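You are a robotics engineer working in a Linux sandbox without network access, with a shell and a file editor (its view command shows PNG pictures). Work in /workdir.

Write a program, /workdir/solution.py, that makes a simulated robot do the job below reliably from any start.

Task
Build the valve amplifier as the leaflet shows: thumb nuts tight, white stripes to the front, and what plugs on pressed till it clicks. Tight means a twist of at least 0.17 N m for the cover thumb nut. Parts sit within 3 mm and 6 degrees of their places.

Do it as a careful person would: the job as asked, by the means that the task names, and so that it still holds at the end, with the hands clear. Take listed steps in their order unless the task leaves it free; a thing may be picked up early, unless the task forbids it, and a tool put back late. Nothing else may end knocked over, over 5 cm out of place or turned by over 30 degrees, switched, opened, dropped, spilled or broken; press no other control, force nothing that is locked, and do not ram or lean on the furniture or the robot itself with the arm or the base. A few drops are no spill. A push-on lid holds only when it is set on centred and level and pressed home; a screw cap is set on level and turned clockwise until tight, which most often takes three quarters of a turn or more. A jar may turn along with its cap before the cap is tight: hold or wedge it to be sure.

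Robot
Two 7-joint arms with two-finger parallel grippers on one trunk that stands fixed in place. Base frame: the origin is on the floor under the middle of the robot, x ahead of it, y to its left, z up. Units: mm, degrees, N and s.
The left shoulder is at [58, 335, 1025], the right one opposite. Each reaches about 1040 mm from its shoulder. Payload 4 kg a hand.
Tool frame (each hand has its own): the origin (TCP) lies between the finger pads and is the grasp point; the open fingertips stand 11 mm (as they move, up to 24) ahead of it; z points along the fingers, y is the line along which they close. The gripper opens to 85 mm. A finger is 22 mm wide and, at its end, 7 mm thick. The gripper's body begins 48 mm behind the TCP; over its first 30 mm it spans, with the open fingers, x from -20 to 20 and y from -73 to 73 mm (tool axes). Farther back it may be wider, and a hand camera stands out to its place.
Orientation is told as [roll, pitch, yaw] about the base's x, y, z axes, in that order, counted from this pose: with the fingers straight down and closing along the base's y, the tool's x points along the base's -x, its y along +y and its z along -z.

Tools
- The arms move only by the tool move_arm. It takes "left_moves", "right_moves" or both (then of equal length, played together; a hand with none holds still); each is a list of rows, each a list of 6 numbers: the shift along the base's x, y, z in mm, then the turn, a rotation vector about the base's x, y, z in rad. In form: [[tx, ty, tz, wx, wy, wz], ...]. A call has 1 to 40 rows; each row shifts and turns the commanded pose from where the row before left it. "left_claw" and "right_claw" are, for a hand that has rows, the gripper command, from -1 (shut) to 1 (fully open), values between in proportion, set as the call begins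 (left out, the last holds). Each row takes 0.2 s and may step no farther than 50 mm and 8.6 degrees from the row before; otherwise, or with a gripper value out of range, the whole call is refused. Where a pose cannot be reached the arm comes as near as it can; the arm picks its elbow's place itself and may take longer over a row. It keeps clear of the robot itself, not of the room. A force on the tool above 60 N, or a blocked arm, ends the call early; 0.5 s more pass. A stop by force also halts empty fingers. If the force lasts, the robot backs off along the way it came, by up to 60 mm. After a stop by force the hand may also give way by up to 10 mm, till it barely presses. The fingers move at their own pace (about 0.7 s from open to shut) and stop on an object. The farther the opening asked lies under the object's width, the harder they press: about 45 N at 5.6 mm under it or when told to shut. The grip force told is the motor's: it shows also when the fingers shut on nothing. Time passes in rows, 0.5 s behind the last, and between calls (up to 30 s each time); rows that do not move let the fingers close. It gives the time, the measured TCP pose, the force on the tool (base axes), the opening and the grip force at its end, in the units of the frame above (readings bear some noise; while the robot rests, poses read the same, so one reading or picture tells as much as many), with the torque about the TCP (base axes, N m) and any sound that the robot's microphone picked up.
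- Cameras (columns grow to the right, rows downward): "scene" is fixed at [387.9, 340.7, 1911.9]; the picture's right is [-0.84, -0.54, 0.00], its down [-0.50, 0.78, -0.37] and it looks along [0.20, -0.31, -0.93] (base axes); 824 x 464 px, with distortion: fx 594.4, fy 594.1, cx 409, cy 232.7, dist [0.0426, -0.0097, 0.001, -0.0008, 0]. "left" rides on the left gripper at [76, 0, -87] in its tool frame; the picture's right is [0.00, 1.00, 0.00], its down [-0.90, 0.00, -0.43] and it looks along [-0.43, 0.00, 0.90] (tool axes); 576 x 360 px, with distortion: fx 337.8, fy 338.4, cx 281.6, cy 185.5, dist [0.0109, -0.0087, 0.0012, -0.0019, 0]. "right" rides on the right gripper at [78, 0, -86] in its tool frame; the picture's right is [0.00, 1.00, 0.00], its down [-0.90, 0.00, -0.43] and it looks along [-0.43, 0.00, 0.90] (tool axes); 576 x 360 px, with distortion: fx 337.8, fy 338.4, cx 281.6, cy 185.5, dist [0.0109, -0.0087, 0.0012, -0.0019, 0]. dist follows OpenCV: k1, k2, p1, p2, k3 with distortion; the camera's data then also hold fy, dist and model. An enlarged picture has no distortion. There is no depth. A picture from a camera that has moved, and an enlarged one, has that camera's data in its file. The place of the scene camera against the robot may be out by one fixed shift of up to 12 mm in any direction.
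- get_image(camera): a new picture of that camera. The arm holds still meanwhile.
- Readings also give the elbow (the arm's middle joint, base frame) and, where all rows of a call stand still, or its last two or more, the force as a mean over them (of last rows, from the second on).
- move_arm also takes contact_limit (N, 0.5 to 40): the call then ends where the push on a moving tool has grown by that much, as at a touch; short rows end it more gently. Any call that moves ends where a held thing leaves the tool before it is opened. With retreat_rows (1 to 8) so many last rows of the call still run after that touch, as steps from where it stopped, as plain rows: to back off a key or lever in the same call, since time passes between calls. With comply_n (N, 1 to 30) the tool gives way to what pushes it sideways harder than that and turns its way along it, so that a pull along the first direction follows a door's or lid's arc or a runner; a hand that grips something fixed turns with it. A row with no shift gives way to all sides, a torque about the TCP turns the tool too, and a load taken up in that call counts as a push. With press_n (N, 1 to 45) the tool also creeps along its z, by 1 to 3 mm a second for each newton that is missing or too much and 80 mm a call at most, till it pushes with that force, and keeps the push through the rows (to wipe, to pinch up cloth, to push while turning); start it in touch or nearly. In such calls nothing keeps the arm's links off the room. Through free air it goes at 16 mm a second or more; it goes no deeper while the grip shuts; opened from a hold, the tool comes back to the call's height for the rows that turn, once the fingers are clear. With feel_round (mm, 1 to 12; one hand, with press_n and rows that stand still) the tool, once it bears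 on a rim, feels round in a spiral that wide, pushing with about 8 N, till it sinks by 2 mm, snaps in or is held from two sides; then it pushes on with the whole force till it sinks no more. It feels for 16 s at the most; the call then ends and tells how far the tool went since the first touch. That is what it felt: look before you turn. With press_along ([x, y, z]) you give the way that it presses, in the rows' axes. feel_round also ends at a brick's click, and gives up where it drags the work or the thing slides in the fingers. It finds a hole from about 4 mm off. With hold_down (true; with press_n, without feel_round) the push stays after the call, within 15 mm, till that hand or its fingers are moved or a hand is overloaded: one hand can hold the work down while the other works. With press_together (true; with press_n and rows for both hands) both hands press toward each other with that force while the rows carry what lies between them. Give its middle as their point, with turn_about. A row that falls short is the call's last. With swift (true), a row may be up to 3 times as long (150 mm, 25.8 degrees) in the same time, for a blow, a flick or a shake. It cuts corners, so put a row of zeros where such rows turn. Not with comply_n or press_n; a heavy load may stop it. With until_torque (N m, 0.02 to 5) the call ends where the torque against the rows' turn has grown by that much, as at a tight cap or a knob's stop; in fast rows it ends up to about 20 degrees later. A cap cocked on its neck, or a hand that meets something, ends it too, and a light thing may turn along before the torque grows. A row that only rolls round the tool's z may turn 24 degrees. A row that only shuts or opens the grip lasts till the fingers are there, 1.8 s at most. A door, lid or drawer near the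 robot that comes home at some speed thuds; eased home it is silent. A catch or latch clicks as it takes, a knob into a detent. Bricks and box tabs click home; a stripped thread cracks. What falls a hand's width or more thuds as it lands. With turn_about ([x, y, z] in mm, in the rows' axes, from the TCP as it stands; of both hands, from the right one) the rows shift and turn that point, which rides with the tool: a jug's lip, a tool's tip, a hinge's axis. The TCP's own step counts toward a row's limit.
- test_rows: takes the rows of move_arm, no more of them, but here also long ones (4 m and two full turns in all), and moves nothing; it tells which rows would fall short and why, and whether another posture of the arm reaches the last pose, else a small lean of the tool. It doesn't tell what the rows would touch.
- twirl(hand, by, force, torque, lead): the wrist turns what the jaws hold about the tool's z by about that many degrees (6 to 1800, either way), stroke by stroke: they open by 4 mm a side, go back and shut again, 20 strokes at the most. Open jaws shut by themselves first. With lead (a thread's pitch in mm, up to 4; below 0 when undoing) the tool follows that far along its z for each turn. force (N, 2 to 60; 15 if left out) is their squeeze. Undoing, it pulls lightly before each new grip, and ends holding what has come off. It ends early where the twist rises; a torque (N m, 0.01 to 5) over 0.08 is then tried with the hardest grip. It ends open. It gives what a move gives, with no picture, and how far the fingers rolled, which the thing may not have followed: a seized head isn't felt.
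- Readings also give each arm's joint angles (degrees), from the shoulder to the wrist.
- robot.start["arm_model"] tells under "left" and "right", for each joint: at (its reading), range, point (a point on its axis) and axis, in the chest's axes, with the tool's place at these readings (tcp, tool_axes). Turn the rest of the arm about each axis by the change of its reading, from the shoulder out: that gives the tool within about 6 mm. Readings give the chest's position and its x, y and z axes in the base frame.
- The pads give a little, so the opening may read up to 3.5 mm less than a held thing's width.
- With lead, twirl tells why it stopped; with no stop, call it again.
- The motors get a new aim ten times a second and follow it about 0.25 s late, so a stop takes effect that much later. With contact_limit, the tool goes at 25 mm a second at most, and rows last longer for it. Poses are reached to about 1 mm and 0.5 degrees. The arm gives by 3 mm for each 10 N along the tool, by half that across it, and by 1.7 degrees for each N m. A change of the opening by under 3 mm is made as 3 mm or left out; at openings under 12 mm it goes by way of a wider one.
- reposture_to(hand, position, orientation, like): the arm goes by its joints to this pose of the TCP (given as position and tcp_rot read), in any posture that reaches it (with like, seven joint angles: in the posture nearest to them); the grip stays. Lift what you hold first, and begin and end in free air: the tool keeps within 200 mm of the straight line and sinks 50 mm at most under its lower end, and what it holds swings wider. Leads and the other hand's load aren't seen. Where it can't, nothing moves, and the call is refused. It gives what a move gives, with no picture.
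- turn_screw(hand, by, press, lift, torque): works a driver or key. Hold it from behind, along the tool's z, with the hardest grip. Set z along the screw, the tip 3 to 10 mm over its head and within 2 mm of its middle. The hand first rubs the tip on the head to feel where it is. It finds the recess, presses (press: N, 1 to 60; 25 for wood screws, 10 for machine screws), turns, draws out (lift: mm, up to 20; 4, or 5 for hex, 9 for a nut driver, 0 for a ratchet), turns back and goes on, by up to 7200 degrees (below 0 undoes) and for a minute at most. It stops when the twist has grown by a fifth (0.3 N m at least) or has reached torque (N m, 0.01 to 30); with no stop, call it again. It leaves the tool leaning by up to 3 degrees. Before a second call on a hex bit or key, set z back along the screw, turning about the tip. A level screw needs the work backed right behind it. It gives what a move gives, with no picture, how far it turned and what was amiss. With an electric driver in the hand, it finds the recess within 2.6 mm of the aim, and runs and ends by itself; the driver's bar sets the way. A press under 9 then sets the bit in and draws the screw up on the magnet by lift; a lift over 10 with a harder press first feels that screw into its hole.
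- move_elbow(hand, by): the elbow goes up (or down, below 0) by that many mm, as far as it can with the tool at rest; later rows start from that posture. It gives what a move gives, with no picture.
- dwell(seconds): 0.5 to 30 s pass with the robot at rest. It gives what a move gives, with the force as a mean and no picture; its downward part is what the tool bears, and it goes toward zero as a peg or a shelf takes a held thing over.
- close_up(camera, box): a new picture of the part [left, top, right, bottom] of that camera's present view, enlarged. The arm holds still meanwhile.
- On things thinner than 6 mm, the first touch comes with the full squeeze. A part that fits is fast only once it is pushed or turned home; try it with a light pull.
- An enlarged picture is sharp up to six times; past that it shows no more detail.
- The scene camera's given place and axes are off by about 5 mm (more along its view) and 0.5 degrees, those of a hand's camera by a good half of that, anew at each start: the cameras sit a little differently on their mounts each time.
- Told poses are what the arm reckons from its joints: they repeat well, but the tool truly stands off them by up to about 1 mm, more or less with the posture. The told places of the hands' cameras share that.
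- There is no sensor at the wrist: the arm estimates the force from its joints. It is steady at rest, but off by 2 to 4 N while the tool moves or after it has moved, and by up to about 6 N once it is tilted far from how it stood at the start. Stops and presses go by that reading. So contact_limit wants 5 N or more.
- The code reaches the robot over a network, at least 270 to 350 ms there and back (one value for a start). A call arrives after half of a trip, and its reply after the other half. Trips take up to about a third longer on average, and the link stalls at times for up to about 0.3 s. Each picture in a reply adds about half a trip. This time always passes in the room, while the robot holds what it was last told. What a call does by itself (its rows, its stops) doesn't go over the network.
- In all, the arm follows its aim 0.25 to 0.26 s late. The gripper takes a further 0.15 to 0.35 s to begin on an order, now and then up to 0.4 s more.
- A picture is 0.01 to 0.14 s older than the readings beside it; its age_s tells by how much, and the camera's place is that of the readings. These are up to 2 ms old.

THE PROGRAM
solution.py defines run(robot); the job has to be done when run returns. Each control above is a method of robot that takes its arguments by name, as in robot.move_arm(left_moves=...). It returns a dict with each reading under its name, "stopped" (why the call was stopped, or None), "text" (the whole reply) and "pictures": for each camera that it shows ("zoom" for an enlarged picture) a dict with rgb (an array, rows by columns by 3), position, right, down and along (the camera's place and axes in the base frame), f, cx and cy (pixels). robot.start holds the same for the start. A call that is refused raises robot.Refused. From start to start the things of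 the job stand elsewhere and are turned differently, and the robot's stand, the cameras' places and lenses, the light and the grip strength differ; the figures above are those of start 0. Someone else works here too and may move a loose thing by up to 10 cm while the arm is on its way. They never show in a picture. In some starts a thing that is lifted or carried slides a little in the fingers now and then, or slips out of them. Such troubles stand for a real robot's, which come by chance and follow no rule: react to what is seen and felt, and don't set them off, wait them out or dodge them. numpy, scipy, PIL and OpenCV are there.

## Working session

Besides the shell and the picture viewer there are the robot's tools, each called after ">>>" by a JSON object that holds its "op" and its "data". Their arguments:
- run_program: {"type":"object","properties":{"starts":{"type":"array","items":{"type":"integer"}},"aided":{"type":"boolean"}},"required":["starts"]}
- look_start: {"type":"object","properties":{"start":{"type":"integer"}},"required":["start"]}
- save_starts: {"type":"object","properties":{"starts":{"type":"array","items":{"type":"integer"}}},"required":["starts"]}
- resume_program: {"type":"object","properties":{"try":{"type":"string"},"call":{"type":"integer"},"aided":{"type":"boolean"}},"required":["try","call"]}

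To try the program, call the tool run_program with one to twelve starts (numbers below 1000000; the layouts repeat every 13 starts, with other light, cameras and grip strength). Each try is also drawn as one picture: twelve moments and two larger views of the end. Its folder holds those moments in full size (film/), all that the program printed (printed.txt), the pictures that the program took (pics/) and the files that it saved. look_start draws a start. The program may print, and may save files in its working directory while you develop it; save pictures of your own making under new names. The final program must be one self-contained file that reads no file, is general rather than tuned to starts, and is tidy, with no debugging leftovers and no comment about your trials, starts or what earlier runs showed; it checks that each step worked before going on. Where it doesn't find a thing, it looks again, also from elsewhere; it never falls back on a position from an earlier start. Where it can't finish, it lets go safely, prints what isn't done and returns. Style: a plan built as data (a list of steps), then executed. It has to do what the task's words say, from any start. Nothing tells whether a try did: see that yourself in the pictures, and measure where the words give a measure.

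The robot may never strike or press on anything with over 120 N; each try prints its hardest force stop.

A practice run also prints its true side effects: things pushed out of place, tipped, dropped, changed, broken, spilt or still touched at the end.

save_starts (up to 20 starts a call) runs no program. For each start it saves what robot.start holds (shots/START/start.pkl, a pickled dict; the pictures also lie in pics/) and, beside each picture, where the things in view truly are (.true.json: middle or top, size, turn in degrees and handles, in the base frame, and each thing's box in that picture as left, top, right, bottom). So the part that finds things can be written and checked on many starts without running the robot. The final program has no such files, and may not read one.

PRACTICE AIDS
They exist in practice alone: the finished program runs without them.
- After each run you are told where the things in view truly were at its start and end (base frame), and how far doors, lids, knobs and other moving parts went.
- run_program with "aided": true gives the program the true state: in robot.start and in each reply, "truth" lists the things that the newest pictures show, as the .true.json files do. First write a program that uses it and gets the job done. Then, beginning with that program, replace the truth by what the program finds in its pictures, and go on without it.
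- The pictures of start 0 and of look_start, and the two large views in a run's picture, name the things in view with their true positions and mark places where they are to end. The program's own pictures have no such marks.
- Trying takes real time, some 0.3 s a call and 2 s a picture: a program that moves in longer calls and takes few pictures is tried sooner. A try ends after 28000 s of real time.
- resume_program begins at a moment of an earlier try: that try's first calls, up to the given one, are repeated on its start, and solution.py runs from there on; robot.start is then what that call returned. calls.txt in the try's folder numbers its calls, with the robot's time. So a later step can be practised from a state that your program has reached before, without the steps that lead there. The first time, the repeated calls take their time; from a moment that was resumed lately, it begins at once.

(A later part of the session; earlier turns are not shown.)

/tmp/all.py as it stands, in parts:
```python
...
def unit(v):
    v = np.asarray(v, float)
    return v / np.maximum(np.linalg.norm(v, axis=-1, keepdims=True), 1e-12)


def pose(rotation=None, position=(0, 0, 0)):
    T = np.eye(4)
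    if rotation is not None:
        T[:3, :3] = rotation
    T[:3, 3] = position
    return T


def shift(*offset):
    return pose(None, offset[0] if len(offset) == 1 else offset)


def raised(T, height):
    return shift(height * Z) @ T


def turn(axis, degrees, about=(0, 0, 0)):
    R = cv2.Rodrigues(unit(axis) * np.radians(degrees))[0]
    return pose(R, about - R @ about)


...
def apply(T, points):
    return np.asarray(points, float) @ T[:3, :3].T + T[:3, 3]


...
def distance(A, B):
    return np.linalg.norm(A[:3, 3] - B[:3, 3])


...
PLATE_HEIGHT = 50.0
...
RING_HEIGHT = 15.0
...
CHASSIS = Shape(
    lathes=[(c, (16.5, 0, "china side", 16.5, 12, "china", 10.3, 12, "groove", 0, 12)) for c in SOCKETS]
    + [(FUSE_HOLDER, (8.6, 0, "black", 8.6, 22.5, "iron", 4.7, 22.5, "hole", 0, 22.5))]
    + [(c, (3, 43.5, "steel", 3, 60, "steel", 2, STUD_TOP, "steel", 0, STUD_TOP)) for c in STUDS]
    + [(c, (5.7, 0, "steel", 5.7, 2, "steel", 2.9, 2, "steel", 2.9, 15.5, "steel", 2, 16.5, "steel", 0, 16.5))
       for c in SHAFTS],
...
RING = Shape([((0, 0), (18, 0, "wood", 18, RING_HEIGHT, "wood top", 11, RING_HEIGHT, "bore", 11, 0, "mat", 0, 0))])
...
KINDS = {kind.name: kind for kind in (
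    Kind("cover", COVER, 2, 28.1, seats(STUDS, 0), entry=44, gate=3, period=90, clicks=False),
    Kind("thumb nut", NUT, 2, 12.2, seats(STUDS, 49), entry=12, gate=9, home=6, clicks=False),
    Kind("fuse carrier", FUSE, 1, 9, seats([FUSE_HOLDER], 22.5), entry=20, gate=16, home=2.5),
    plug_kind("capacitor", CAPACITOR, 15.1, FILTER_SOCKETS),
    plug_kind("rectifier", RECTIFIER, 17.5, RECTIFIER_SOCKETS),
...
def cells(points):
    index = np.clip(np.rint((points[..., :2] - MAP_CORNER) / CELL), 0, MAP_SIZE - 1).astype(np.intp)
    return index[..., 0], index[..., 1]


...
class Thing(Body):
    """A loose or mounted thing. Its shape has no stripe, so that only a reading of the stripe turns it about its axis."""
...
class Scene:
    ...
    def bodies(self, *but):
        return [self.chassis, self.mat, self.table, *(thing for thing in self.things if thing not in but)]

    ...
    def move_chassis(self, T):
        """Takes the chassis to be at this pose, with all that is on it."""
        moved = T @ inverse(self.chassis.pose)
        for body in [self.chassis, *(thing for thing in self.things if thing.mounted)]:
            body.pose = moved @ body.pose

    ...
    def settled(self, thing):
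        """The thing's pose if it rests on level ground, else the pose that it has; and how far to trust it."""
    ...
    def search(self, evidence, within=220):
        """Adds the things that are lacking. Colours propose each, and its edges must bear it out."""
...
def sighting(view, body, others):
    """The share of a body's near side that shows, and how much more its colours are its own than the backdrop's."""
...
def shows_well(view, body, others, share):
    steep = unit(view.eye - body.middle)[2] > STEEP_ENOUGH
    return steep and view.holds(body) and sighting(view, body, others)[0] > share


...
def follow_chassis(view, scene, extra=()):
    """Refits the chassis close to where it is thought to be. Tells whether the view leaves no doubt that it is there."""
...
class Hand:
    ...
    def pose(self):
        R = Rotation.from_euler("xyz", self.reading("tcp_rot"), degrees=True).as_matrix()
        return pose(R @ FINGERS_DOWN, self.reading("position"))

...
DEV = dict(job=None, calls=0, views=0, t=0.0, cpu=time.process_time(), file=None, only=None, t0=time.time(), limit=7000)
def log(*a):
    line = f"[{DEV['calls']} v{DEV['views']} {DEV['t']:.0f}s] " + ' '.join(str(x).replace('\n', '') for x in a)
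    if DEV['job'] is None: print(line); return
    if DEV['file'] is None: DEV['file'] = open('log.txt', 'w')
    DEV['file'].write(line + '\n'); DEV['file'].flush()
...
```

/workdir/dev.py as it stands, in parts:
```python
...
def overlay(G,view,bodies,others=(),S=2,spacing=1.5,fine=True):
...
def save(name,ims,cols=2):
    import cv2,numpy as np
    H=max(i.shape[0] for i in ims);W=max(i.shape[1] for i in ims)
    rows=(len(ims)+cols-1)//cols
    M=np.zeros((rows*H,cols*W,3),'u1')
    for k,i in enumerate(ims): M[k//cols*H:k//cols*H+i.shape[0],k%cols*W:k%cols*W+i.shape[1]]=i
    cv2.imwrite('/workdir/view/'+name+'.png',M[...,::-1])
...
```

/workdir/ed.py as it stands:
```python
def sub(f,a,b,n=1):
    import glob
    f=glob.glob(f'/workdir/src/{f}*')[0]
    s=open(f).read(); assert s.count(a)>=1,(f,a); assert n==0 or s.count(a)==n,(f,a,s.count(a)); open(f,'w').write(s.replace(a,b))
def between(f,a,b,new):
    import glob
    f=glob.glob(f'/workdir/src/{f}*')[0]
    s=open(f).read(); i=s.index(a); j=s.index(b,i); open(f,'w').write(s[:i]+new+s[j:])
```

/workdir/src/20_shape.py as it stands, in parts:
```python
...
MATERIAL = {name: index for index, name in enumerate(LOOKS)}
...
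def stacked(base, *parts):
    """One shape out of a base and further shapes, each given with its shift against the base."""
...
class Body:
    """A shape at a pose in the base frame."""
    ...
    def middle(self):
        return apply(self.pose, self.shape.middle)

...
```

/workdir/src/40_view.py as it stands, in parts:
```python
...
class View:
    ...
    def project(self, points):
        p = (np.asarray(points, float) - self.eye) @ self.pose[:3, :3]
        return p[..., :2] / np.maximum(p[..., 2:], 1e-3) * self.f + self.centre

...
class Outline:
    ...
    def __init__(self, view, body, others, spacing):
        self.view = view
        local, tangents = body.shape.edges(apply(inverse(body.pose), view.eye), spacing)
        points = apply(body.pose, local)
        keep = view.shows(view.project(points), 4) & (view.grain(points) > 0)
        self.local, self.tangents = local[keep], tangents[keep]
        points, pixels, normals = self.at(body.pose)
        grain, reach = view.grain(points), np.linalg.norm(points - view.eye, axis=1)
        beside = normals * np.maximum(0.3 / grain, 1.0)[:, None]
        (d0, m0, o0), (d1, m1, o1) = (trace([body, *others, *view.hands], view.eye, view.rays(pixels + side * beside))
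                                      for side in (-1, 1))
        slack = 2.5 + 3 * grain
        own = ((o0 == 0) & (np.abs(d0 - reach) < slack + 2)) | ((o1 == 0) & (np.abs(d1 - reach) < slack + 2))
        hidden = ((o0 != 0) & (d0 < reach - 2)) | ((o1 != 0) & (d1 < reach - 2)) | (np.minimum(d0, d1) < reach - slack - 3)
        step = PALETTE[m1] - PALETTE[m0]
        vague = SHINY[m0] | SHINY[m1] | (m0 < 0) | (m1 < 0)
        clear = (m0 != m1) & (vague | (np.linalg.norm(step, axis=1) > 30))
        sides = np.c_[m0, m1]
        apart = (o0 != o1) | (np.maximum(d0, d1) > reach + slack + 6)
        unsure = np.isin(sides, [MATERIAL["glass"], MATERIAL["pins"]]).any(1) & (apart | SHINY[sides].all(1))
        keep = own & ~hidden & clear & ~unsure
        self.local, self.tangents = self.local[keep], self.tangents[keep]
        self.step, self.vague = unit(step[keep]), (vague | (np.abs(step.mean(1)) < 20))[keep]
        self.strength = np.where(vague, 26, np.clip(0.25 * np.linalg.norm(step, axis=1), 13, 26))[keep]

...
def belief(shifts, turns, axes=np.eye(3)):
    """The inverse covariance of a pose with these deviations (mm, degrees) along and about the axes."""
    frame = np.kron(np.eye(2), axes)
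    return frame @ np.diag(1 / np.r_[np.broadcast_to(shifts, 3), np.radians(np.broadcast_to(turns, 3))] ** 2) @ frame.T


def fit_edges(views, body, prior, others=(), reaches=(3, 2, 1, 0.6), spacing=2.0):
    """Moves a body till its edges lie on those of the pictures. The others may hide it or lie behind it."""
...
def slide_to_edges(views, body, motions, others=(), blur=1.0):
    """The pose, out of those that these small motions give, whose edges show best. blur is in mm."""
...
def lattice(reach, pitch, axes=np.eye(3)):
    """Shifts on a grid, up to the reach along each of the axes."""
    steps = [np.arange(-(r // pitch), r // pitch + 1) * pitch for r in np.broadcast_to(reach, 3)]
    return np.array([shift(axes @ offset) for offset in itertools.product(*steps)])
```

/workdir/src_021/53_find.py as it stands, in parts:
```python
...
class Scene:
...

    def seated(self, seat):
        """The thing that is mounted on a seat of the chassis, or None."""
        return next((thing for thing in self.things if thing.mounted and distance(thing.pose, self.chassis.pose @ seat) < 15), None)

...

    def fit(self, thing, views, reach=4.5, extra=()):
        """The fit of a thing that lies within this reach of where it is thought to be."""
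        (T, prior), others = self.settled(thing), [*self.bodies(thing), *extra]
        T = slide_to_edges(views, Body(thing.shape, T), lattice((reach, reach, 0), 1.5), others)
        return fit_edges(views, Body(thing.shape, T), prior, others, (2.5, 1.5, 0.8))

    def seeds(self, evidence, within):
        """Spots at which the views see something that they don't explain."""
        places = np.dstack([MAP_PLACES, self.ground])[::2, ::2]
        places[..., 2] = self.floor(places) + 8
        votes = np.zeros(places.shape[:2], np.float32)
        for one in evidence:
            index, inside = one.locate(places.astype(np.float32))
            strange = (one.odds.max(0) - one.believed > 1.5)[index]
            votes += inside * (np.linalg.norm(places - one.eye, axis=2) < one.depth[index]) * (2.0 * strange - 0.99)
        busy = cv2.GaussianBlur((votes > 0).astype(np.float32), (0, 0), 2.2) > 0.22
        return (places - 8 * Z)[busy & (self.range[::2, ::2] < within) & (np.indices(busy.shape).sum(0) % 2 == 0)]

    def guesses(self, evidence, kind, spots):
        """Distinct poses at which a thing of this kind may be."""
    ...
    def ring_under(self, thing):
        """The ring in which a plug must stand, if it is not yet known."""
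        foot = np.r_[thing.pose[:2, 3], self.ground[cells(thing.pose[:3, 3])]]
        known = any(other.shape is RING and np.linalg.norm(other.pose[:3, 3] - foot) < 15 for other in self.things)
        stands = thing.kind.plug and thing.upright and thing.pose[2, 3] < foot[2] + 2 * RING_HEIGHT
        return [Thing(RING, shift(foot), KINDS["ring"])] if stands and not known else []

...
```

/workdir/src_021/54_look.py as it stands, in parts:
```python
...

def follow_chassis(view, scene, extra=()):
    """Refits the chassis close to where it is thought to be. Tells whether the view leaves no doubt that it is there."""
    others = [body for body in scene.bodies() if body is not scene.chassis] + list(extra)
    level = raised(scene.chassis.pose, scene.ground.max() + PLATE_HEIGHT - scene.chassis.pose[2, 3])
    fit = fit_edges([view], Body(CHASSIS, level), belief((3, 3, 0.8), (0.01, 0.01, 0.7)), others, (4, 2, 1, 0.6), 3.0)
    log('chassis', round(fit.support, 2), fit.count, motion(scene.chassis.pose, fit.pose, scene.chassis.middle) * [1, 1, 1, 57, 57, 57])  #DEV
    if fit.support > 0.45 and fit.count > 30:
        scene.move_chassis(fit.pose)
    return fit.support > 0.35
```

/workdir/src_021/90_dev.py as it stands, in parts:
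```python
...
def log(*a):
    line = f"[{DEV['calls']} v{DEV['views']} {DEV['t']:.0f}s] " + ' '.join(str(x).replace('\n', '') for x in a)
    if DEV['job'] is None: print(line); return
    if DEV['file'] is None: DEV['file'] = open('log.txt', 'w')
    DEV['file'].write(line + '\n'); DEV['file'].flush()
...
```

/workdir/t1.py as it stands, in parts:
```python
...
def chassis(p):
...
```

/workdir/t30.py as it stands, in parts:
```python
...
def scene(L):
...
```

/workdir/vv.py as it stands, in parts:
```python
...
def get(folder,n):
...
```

```bash
cd /workdir && cat > e2.py <<'EOF'
from ed import *
sub('90', "    if DEV['job'] is None: print(line); return\n", "    if DEV['job'] is None: return os.environ.get('V') and print(line)\n")
sub('53', '''    def seated(self, seat):''', '''    def built(self):
        """The chassis as one body with the parts that have clicked onto it, and all other bodies."""
        riders = {thing: seat for kind in KINDS.values() if kind.clicks for seat in kind.seats if (thing := self.seated(seat))}
        shape = stacked(CHASSIS, *((thing.shape, tuple(seat[:3, 3])) for thing, seat in riders.items()))
        return Body(shape, self.chassis.pose), self.bodies(*riders)[1:]

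    def seated(self, seat):''')
between('54', 'def follow_chassis', "    log('chassis'", '''def follow_chassis(view, scene, extra=()):
    """Refits the chassis close to where it is thought to be. Tells whether the view leaves no doubt that it is there."""
    built, others = scene.built()
    built.pose = raised(built.pose, scene.ground.max() + PLATE_HEIGHT - built.pose[2, 3])
    others += extra
    if os.environ.get('LAT'): built.pose = slide_to_edges([view], built, lattice((3, 3, 0), 1), others)  #DEV
    fit = fit_edges([view], built, belief((3, 3, 0.8), (0.01, 0.01, 0.7)), others, eval(os.environ.get('RE', '(4, 2, 1, 0.6)')), 3.0)
''')
sub('40', '''        keep = own & ~hidden & clear & ~unsure
''', '''        if os.environ.get('WALL'): unsure |= (sides == MATERIAL["wall"]).any(1)  #DEV
        keep = own & ~hidden & clear & ~unsure
''')
EOF
python3 e2.py; export OMP_NUM_THREADS=1; R="runs/021_start143 runs/021_start145 runs/021_start146 runs/021_start148 runs/021_start149"
(python3 t58.py $R > o1.txt & WALL=1 python3 t58.py $R > o2.txt; wait); (WALL=1 LAT=1 RE='(2,1,.6)' python3 t58.py $R > o3.txt & LAT=1 RE='(2,1,.6)' python3 t58.py $R > o4.txt; wait); tail -n 6 o1.txt o2.txt o3.txt o4.txt | cut -c1-210
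```

```text
==> o1.txt <==
143 86 rms 2.18 max 4.1 yaw 0.63 0.13 notok [] t 0.12 [(19, 1.9, -0.7, -0.6), (20, 2.0, -0.6, -0.2), (77, -1.9, 0.6, -0.8), (78, -2.0, 0.5, -0.8), (104, -2.2, -0.5, -1.4), (105, -2.1, -0.3, -1.2), (123, 2.8, -1
145 69 rms 0.94 max 1.6 yaw -0.27 0.08 notok [] t 0.12 []
146 70 rms 1.17 max 2.2 yaw 0.27 0.08 notok [] t 0.11 [(124, -1.5, 1.4, -0.5), (125, -1.7, 1.5, -0.6)]
148 85 rms 0.98 max 2.1 yaw -0.08 0.28 notok [] t 0.11 [(117, -1.9, 0.8, 1.7)]
149 70 rms 0.82 max 2.1 yaw -0.1 0.13 notok [] t 0.11 [(209, 1.2, -1.7, -0.7)]
ALL 1.35 [1.  2.  3.3 4.1]

==> o2.txt <==
143 86 rms 2.05 max 3.7 yaw 0.64 0.17 notok [] t 0.11 [(19, 1.9, -0.7, -0.6), (20, 2.0, -0.6, -0.2), (77, -1.9, 0.6, -0.8), (78, -2.0, 0.5, -0.8), (104, -2.2, -0.5, -1.4), (105, -2.1, -0.3, -1.2), (123, 3.2, -1
145 69 rms 0.95 max 1.8 yaw -0.27 0.08 notok [] t 0.11 []
146 70 rms 1.18 max 2.2 yaw 0.25 0.11 notok [] t 0.11 [(124, -1.5, 1.4, -0.5), (125, -1.7, 1.5, -0.6)]
148 85 rms 0.96 max 1.9 yaw -0.08 0.27 notok [] t 0.11 []
149 70 rms 0.84 max 2.1 yaw -0.1 0.11 notok [] t 0.11 [(209, 1.2, -1.7, -0.7)]
ALL 1.31 [1.  1.9 3.  3.7]

==> o3.txt <==
143 86 rms 2.03 max 3.7 yaw 0.63 0.17 notok [] t 0.11 [(19, 1.9, -0.7, -0.6), (20, 2.0, -0.6, -0.2), (77, -1.9, 0.6, -0.8), (78, -2.0, 0.5, -0.8), (104, -2.2, -0.5, -1.4), (105, -2.1, -0.3, -1.2), (123, 3.0, -1
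145 69 rms 1.01 max 2.0 yaw -0.27 0.08 notok [] t 0.11 [(140, -1.4, -1.5, 0.7), (143, -1.5, -1.4, 0.6)]
146 70 rms 1.19 max 2.2 yaw 0.25 0.11 notok [] t 0.1 [(124, -1.6, 1.4, -0.5), (125, -1.7, 1.5, -0.6)]
148 85 rms 1.01 max 2.3 yaw -0.08 0.28 notok [] t 0.11 [(74, 0.4, -2.2, 1.5)]
149 70 rms 0.84 max 2.1 yaw -0.1 0.11 notok [] t 0.11 [(209, 1.2, -1.7, -0.7)]
ALL 1.32 [1.  2.  3.  3.7]

==> o4.txt <==
143 86 rms 2.04 max 3.9 yaw 0.64 0.12 notok [] t 0.11 [(19, 1.9, -0.7, -0.6), (20, 2.0, -0.6, -0.2), (77, -1.9, 0.6, -0.8), (78, -2.0, 0.5, -0.8), (104, -2.2, -0.5, -1.4), (105, -2.1, -0.3, -1.2), (123, 2.8, -1
145 69 rms 0.94 max 1.7 yaw -0.27 0.08 notok [] t 0.12 []
146 70 rms 1.17 max 2.2 yaw 0.27 0.08 notok [] t 0.1 [(124, -1.6, 1.4, -0.5), (125, -1.7, 1.5, -0.6)]
148 85 rms 1.19 max 3.3 yaw -0.09 0.34 notok [] t 0.11 [(74, 0.4, -2.3, 1.5), (117, -2.0, 0.8, 1.7), (118, -2.0, 0.8, 1.7), (119, -2.0, 0.8, 1.7), (120, -2.0, 0.8, 1.7), (121, -2.0, 0.8, 1.7), (122, -2.0, 0.8, 
149 70 rms 0.82 max 2.1 yaw -0.1 0.13 notok [] t 0.11 [(209, 1.2, -1.7, -0.7)]
ALL 1.34 [1.  2.  3.1 3.9]
```

```bash
cd /workdir && cat > t59.py <<'EOF'
import sys
from vv import *
folder=sys.argv[1]; ims=[]
for n in sys.argv[2:]:
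    v,S,held,d=get(folder,int(n))
    t=[t for t in d['truth'] if 'chassis' in t['name']][0]
    Tt=shift(np.array(t['centre'])-[0,0,5])@turn(Z,t['yaw']+0.5)
    S.move_chassis(Tt)
    for k in range(2):
        b,others=S.built(); others+=[held] if held else []
        im=dev.overlay(G,v,[b]+([held] if held else []),[b]+others,S=1.3,spacing=2); cv2.putText(im,f"{n} {'truth' if k==0 else 'fit'} {(S.chassis.pose-Tt)[:3,3].round(1)}",(5,20),0,0.7,(255,255,0),2); ims.append(im)
        follow_chassis(v,S,[held] if held else [])
dev.save('vv',ims,2)
EOF
OMP_NUM_THREADS=1 WALL=1 python3 t59.py runs/021_start143 123 125; grep -E "v12[2-9] " runs/021_start143/log.txt | grep -E "lowered|felt|line up|check|plan" | cut -c1-150
```

```text
[477 v123 968s] line up [-3.   0.4 28.5] 0.9 3.27
[479 v124 970s] line up [ 0.1 -0.6 17.9] 8.1 1.88
[481 v125 972s] line up [-1.8 -0.1 17.9] 0.3 1.8
[483 v125 976s] lowered 14.6
[484 v125 977s] lowered 14.8
[486 v126 978s] line up [ 1.2  0.3 21.7] 0.4 1.25
[488 v127 980s] line up [-0.4 -0.4 17.1] 0.2 0.55
[490 v127 984s] lowered 13.7
[491 v127 985s] lowered 14.2
[492 v127 988s] felt 3.9 [-1.6  0.7]
[493 v127 990s] lowered 4.0
[499 v128 998s] check knob True 0.89 101 [-0.7 -1.5  2.1] 0.4 -5.9
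[499 v128 998s] plan knob [563.8 -65.2 822.1] 0 right 1.5 margin 9.0 w 26 tilts 0 0 to [565.4 -66.  812.7] 0 True
```

View /workdir/view/vv.png

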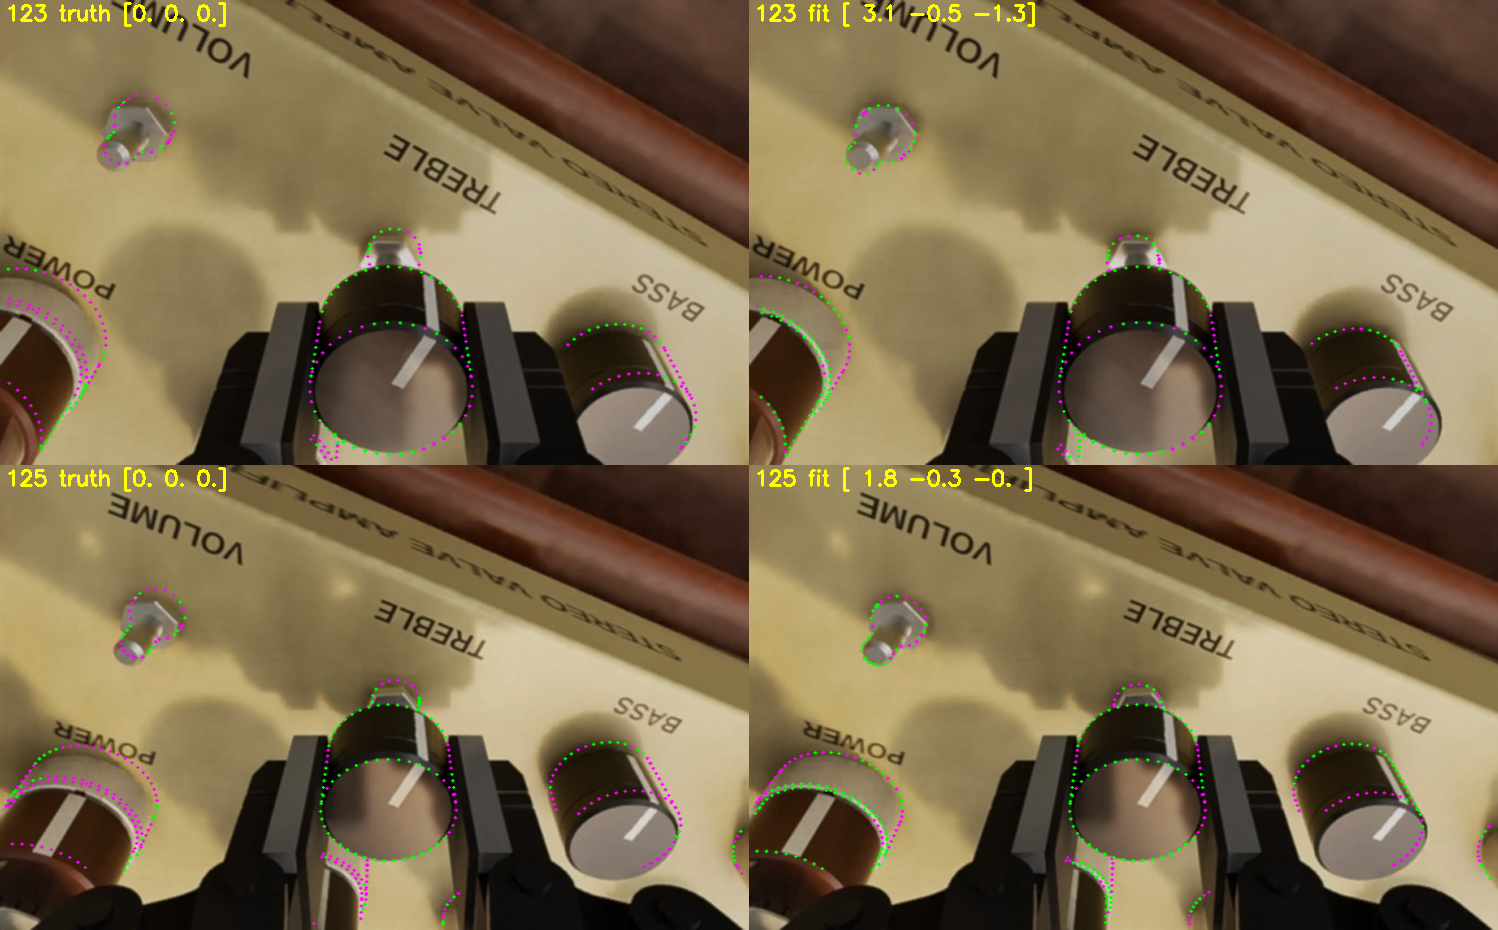

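```bash
cd /workdir && cat > e3.py <<'EOF'
from ed import *
sub('54', '''    if os.environ.get('LAT'): built.pose = slide_to_edges([view], built, lattice((3, 3, 0), 1), others)  #DEV
''', '')
sub('54', '''    others += extra
''', '')
sub('54', '''others, eval(os.environ.get('RE', '(4, 2, 1, 0.6)')), 3.0)''', '''[*others, *extra], (4, 2, 1, 0.6), 3.0)''')
sub('40', '''        if os.environ.get('WALL'): unsure |= (sides == MATERIAL["wall"]).any(1)  #DEV
''', '''        unsure |= (sides == MATERIAL["wall"]).any(1)  # fainter than the shadow at its foot
''')
between('53', '    def fit(self, thing, views', '    def seeds', '''    def fit(self, thing, views, reach=4.5, extra=()):
        """The fit of a thing that lies within this reach of where it is thought to be. A plug is sought with its ring."""
        (T, prior), others = self.settled(thing), [*self.bodies(thing), *extra]
        shape, reaches = thing.shape, (2.5, 1.5, 0.8)
        if self.in_ring(thing) and not os.environ.get('OLD'):
            others = [body for body in others if body.shape is not RING or distance(body.pose, T) > 25]
            shape = stacked(shape, (RING, (0, 0, -RING_HEIGHT)))
        T = slide_to_edges(views, Body(shape, T), lattice((reach, reach, 0), 1.5), others)
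        fit = fit_edges(views, Body(shape, T), prior, others, reaches)
        if shape is not thing.shape:
            ring = Body(RING, raised(fit.pose, -RING_HEIGHT))
            if os.environ.get('COMP'): return fit  #DEV
            fit = fit_edges(views, Body(thing.shape, fit.pose), belief((0.7, 0.7, 0.2), 0.4), [*others, ring], (0.8, 0.8))
        return fit

    def in_ring(self, thing):
        return thing.kind.plug and thing.upright and thing.pose[2, 3] < self.ground[cells(thing.pose[:3, 3])] + 2 * RING_HEIGHT

''')
sub('53', '''        stands = thing.kind.plug and thing.upright and thing.pose[2, 3] < foot[2] + 2 * RING_HEIGHT
        return [Thing(RING, shift(foot), KINDS["ring"])] if stands and not known else []''', '''        return [Thing(RING, shift(foot), KINDS["ring"])] if self.in_ring(thing) and not known else []''')
EOF
python3 e3.py; cat > t60.py <<'EOF'
# standing plugs in single views, from a belief that is off
import sys,re,time,glob
from vv import *
NAMES={'rectifier valve':'rectifier','filter capacitor':'capacitor'}
rng=np.random.default_rng(0); rows=[]
for folder in sys.argv[1:]:
    N=len(glob.glob(folder+'/v/*.pkl'))
    for n in range(35,min(N,125),2):
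        v,S,held,d=get(folder,n)
        if S is None or held: continue
        for t in list(S.things):
            if t.mounted or not S.in_ring(t) or not shows_well(v,t,S.bodies(t),0.35): continue
            c=[x for x in d['truth'] if NAMES.get(x['name'],x['name'])==t.kind.name and np.linalg.norm(t.middle-x['centre'])<8 and x['tilt']<3]
            if not c: continue
            keep=t.pose; t.pose=shift(*(np.array(c[0]['centre'])-t.middle)[:2]+rng.uniform(-3,3,2),0)@t.pose
            share=sighting(v,t,S.bodies(t))[0]
            fit=S.fit(t,[v],7.5 if share<0.7 else 4.5); t.pose=keep
            e=apply(fit.pose,t.shape.middle)-c[0]['centre']; away=unit((t.middle-v.eye)*[1,1,0])
            rows.append((int(folder[-3:]),n,e@away,e@np.cross(Z,away),e[2],fit.support,fit.count,share))
o=np.array(rows); r=np.hypot(o[:,2],o[:,3]); ok=(o[:,5]>0.62)
print(len(o),'mean',o[:,2:5].mean(0).round(2),'sd',o[:,2:5].std(0).round(2),'r pct',np.percentile(r,[50,90,97,100]).round(1),'support pct',np.percentile(o[:,5],[1,5,20,50]).round(2),'bad accepted',np.sum(ok&(r>2.5)),'rejected',np.sum(~ok))
for a in o[np.argsort(-r)[:6]]: print('  ',a.round(2).tolist())
EOF
export OMP_NUM_THREADS=1; R="runs/021_start144 runs/021_start145 runs/021_start146 runs/021_start147 runs/021_start149"
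(OLD=1 python3 t60.py $R > o1.txt 2>&1 & COMP=1 python3 t60.py $R > o2.txt 2>&1; wait); python3 t60.py $R > o3.txt 2>&1;  tail -n 7 o1.txt o2.txt o3.txt | cut -c1-210
```

```text
==> o1.txt <==
264 mean [0.1 0.1 0.6] sd [1.3 1.  0.7] r pct [ 1.   2.1  2.8 12.1] support pct [0.4 0.5 0.6 0.7] bad accepted 9 rejected 52
   [149.0, 117.0, -6.49, 10.16, -0.42, 0.24, 3.0, 0.59]
   [146.0, 65.0, 9.78, -0.23, -0.03, 0.54, 16.0, 0.39]
   [147.0, 47.0, -2.27, 3.67, 1.09, 0.64, 22.0, 0.68]
   [145.0, 41.0, -3.61, -1.55, 1.26, 0.85, 43.0, 0.73]
   [146.0, 45.0, 0.53, 3.86, -0.02, 0.47, 14.0, 0.53]
   [147.0, 87.0, 3.76, -0.78, 1.1, 0.89, 31.0, 0.8]

==> o2.txt <==
264 mean [-0.1  0.   0.6] sd [1.1 0.7 0.7] r pct [0.9 1.8 2.3 7.4] support pct [0.5 0.6 0.6 0.7] bad accepted 3 rejected 40
   [145.0, 107.0, 7.43, -0.28, 1.35, 0.28, 17.0, 0.82]
   [145.0, 43.0, -6.45, -1.1, 1.32, 1.0, 5.0, 0.53]
   [147.0, 97.0, -1.34, -2.77, 1.02, 0.54, 56.0, 0.89]
   [145.0, 41.0, -2.38, -1.66, 1.27, 0.57, 56.0, 0.73]
   [145.0, 103.0, -2.73, -0.13, 1.3, 0.71, 112.0, 0.8]
   [149.0, 65.0, 2.66, 0.39, -0.41, 0.65, 28.0, 0.52]

==> o3.txt <==
264 mean [-0.1  0.1  0.6] sd [1.  0.7 0.7] r pct [0.9 1.7 2.2 7.5] support pct [0.4 0.5 0.6 0.7] bad accepted 2 rejected 62
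   [145.0, 107.0, 7.47, -0.2, 1.35, 0.16, 5.0, 0.82]
   [145.0, 43.0, -6.46, -1.17, 1.32, 0.57, 4.0, 0.53]
   [145.0, 41.0, -2.43, -1.51, 1.26, 0.44, 23.0, 0.73]
   [147.0, 97.0, -1.61, -2.33, 1.01, 0.53, 34.0, 0.89]
   [149.0, 65.0, 2.62, 0.32, -0.41, 0.74, 24.0, 0.52]
   [145.0, 103.0, -2.6, -0.11, 1.28, 0.88, 73.0, 0.8]
```

```bash
cd /workdir && cat > e4.py <<'EOF'
from ed import *
between('53', '    def fit(self, thing, views', '    def seeds', '''    def in_ring(self, thing):
        return thing.kind.plug and thing.upright and thing.pose[2, 3] < self.ground[cells(thing.pose[:3, 3])] + 2 * RING_HEIGHT

    def ensemble(self, thing):
        """The shape to seek a thing by, which for a plug takes in its ring, and the other bodies."""
        if not self.in_ring(thing):
            return thing.shape, self.bodies(thing)
        rings = [ring for ring in self.things if ring.shape is RING and distance(ring.pose, thing.pose) < 25]
        return stacked(thing.shape, (RING, (0, 0, -RING_HEIGHT))), self.bodies(thing, *rings)

    def fit(self, thing, views, reach=4.5, extra=()):
        """The fit of a thing that lies within this reach of where it is thought to be."""
        (T, prior), (shape, others) = self.settled(thing), self.ensemble(thing)
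        T = slide_to_edges(views, Body(shape, T), lattice((reach, reach, 0), 1.5), [*others, *extra])
        return fit_edges(views, Body(shape, T), prior, [*others, *extra], (2.5, 1.5, 0.8))

''')
EOF
python3 e4.py; for r in 145 146 149 147; do echo $r; grep -E "review (False|True)" runs/021_start$r/log.txt | python3 -c "
import sys,re
for l in sys.stdin:
    m=re.search(r'\] ([\d.]+) (\d+) (-?[\d.]+) (-?[\d.]+)$',l.strip())
    s,c,lk,ip=map(float,m.groups())
    if (ip<-0.5 and s<0.55 and 'ring' not in l and 'stand' not in l) or ('True' in l and s<0.62): print('  ',l.strip()[:130])
" | head -12; grep -c searched runs/021_start$r/log.txt; done
```

```text
145
   [401 v85 838s] review True power valve 0 [573.4 264.3 809.4] [ 1.7  3.4 -0. ] 0.44 29 3.0 3.1
   [403 v86 842s] review True power valve 0 [655.6 334.7 809.4] [0.7 0.7 0. ] 0.48 32 3.3 3.2
   [425 v92 885s] review True power valve 0 [575.9 334.9 809.3] [ 7.2 -0.6  0. ] 0.43 24 2.3 2.4
   [432 v95 908s] review True power valve 0 [575.7 264.1 809.4] [-0.8  1.4 -0. ] 0.52 36 3.1 3.2
   [458 v103 965s] review True power valve 91 [573.5 312.9 777.1] [-0.9  8.2  0. ] 0.3 18 0.3 0.1
   [554 v130 1138s] review True knob 4 [ 749.9 -407.9  768.6] [ 4.8  2.6 -0.9] 0.41 18 1.7 3.4
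   [576 v136 1177s] review True knob 99 [ 713.8 -427.2  763. ] [2.6 0.2 0.3] 0.37 25 3.6 3.3
11
146
   [35 v16 84s] review True cover 7 [ 687.2 -394.1  777.5] [-6.9 -7.6  1.4] 0.3 48 -3.4 -3.4
   [59 v24 130s] review True thumb nut 0 [ 657.5 -189.5  767.5] [-0.9  0.8  0.1] 0.61 40 3.7 3.6
   [157 v31 344s] review True thumb nut 0 [ 689.8 -252.2  767.5] [-0.3 -0.5  0. ] 0.6 40 4.2 4.2
   [319 v57 689s] review True capacitor 92 [551.6 175.5 778.3] [ 1.2 -0.2 -0.1] 0.54 107 3.7 3.6
   [395 v83 826s] review True power valve 0 [734.6 315.4 808. ] [-0.9 -1.9 -0.1] 0.45 31 2.9 2.6
   [401 v86 838s] review True power valve 0 [573.5 314.3 808. ] [ 0.7  1.2 -0. ] 0.44 32 3.2 3.1
   [407 v89 850s] review True power valve 0 [654.7 245.5 808. ] [-1.  -0.2 -0. ] 0.61 48 2.8 2.7
   [413 v94 856s] review True power valve 0 [653.6 245.2 807.9] [1.8 0.9 0. ] 0.57 40 2.5 2.6
   [433 v100 889s] review True power valve 0 [733.3 315.9 808.1] [ 1.7  2.2 -0.2] 0.59 39 2.5 2.8
   [439 v103 900s] review True power valve 0 [734.3 315.3 808. ] [-0.7  0.  -0. ] 0.58 45 2.3 2.3
   [443 v106 906s] review True power valve 0 [733.6 315.3 808. ] [0.8 1.1 0.1] 0.54 36 2.5 2.6
   [466 v113 941s] review True power valve 0 [573.4 314.2 808. ] [0.7 1.4 0. ] 0.55 44 2.8 2.5
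11
149
   [155 v28 366s] review True thumb nut 0 [ 688.9 -303.8  767.1] [0.1 1.  0.1] 0.46 30 4.9 4.8
   [426 v101 906s] review True power valve 0 [655.7 336.2 807.5] [ 0.2 -2.6  0. ] 0.48 33 3.9 3.8
   [521 v136 1072s] review True power valve 0 [655.5 196.9 807.7] [-0.6 -1.5 -0.1] 0.44 30 3.3 3.5
   [531 v142 1090s] review True power valve 0 [655.3 197.  807.7] [-0.9 -0.6 -0. ] 0.55 37 3.3 3.4
   [552 v148 1123s] review True power valve 0 [574.2 265.5 807.6] [ 1.7 -0.1 -0. ] 0.57 45 3.5 3.5
   [578 v157 1163s] review True power valve 0 [575.1 335.6 807.7] [-1.6 -0.1 -0.1] 0.55 44 3.5 3.4
   [600 v163 1210s] review True power valve 89 [759.8 290.1 775.4] [ 5.7 -2.  -0.2] 0.55 43 3.1 3.1
   [638 v173 1312s] review True power valve 0 [574.5 264.3 807.6] [ 1.  -0.7  0.1] 0.59 47 3.5 3.6
   [641 v174 1321s] review True power valve 0 [575.5 263.6 807.6] [-1.8  1.2 -0.1] 0.58 46 3.1 2.8
   [686 v187 1397s] review True driver valve 0 [656.7 265.9 797.6] [-3.4 -0.5  0. ] 0.56 28 3.6 3.0
6
147
   [404 v76 854s] review True power valve 0 [735.5 264.7 809.1] [-0.4  2.7 -0. ] 0.55 37 2.7 3.2
   [426 v80 888s] review True power valve 2 [688.  101.3 857.9] [3.2 4.3 0.1] 0.24 18 -1.0 -1.0
   [428 v81 893s] review True power valve 0 [574.7 265.6 809.1] [0.4 2.2 0. ] 0.5 33 2.8 3.3
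   [447 v85 926s] review True power valve 0 [687.9 101.5 858. ] [ 4.   1.7 -0.7] 0.23 17 -0.9 -1.0
   [457 v89 950s] review True power valve 0 [656.2 330.5 809.1] [-1.2  4.3  0.1] 0.61 40 3.0 2.3
   [473 v96 984s] review True power valve 0 [655.  195.9 809.1] [-0.3  0.5  0. ] 0.61 37 2.9 2.8
   [475 v97 988s] review True power valve 0 [654.7 196.5 809.1] [-1.1 -0.7 -0.1] 0.5 32 3.4 3.2
   [477 v98 992s] review True power valve 0 [653.5 195.8 809. ] [-0.1 -0.7  0.1] 0.58 36 2.6 2.7
   [539 v118 1094s] review True power valve 0 [653.5 333.1 809.1] [0.7 1.5 0.1] 0.53 41 3.3 3.0
   [561 v124 1144s] review True driver valve 0 [574.6 193.2 799.2] [-0.1  1.1  0. ] 0.61 36 3.0 3.2
   [576 v128 1174s] review True power valve 91 [607.2 191.9 776.9] [ 5.3  4.4 -0. ] 0.18 17 0.4 0.6
   [578 v129 1186s] review True power valve 89 [630.4 199.2 776.9] [-1.2 -4.  -0. ] 0.49 29 1.7 1.5
48
```

```bash
cd /workdir && cat > t61.py <<'EOF'
import sys
from vv import *
ims=[]
for a in sys.argv[1:]:
    r,n,x,y=a.split(':'); v,S,held,d=get('runs/021_start'+r,int(n))
    t=min((t for t in S.things if t.kind.seats),key=lambda t:np.linalg.norm(t.middle[:2]-[float(x),float(y)]))
    fit=S.fit(t,[v],7.5); sh,others=S.ensemble(t); b=Body(sh,fit.pose)
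    im=dev.overlay(G,v,[b],[b]+others,S=2.2,spacing=2); c=(v.project(b.middle)*2.2).astype(int)
    im=np.pad(im,((300,300),(300,300),(0,0)))[c[1]+300-270:c[1]+300+270,c[0]+300-270:c[0]+300+270].copy()
    cv2.putText(im,f"{a} {fit.support:.2f} {fit.count}",(5,20),0,0.6,(255,255,0),2); ims.append(im)
dev.save('vv',ims,3)
EOF
OMP_NUM_THREADS=1 python3 t61.py 147:76:735:265 146:83:735:315 145:92:575:335 149:136:655:197 146:86:573:314 145:85:573:264;  grep -E "v(9[2-9]|10[0-3]) " runs/021_start145/log.txt | grep -vE "review False|  mv |chassis 0|stripe|other" | cut -c1-150 | head -30
```

```text
[425 v92 885s] review True power valve 0 [575.9 334.9 809.3] [ 7.2 -0.6  0. ] 0.43 24 2.3 2.4
[425 v92 885s] searched []
[428 v93 897s] searched []
[430 v94 900s] searched [('power valve', array([576., 264., 809.]), 0)]
[430 v94 900s] plan power valve [575.7 264.1 809.4] 0 right 2.9 margin 9.0 w 28 tilts 20 20 to [687.4 -81.2 823.2] 0 True
[432 v95 908s] review True power valve 0 [575.7 264.1 809.4] [-0.8  1.4 -0. ] 0.52 36 3.1 3.2
[433 v96 908s] plan power valve [575.  265.5 809.4] 0 right 3.2 margin 9.0 w 28 tilts 20 20 to [687.4 -81.2 823.2] 0 True
[436 v97 920s] review True power valve 0 [575.  265.5 809.4] [-1.2 -1.   0. ] 0.75 41 3.0 2.7
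[439 v98 926s] at grasp 0.76 59 3.1 [ 0.1 -0.2  0.6  1.1 -0.2  0. ] hand off [ 0.5 -0.5 -0.1]
[443 v99 932s] held 0.64 56 3.44 [[ 0.  -0.1  0.1] [ 0.  -0.3 -0. ]] 0.52 35 3.59 [[  0.3   0.2 -11.6] [ -0.3  -5.4  -0.1]]
[443 v99 932s] line up [ 0.2  0.6 27.2] 0.5 0.77
[445 v100 935s] held 0.62 54 3.31 [[-0.1  0.   0.1] [ 0.  -0.  -0. ]] 0.46 31 3.54 [[  0.2   0.3 -11.7] [ -0.3  -5.1  -0.1]]
[445 v100 935s] line up [ 0.2 -0.6 16.2] 0.2 0.67
[447 v100 939s]   call move_arm {'contact_limit': 7} stopped in row 9 (right hand): the force on the tool changed by as much as was asked; the command
[447 v100 939s] lowered 4.4
[448 v100 941s]   call move_arm {'press_n': 28, 'press_along': [0, 0, -1]} None [] [-3.2, -5.5, 22.1] 28.1 []
[449 v100 942s]   call move_arm {'press_n': 37, 'press_along': [0, 0, -1]} None ['heard: snap'] [-5.6, -7.8, 34.8] 28.1 []
[450 v100 944s]   call move_arm {'press_n': 6, 'press_along': [0, 0, -1]} None [] [1.9, -2.5, 8.5] 28.1 []
[454 v101 948s] check power valve False 0.96 68 [-0.1 -0.   1.7] 0.7 0.0
[456 v102 951s] check power valve True 0.76 79 [0.6 0.  0.2] 0.2 -2.5
[456 v102 951s] PRINT done: put on power valve 3
[456 v102 951s] == done; next: put on power valve 4 cpu 92 real 2550
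[456 v102 951s] plan power valve [573.5 312.9 777.1] 90 right 27.3 margin 5.0 w 28 tilts 33 60 to [576.3 264.6 776.8] 0 False
[458 v103 965s] review True power valve 91 [573.5 312.9 777.1] [-0.9  8.2  0. ] 0.3 18 0.3 0.1
[458 v103 965s] searched []
```

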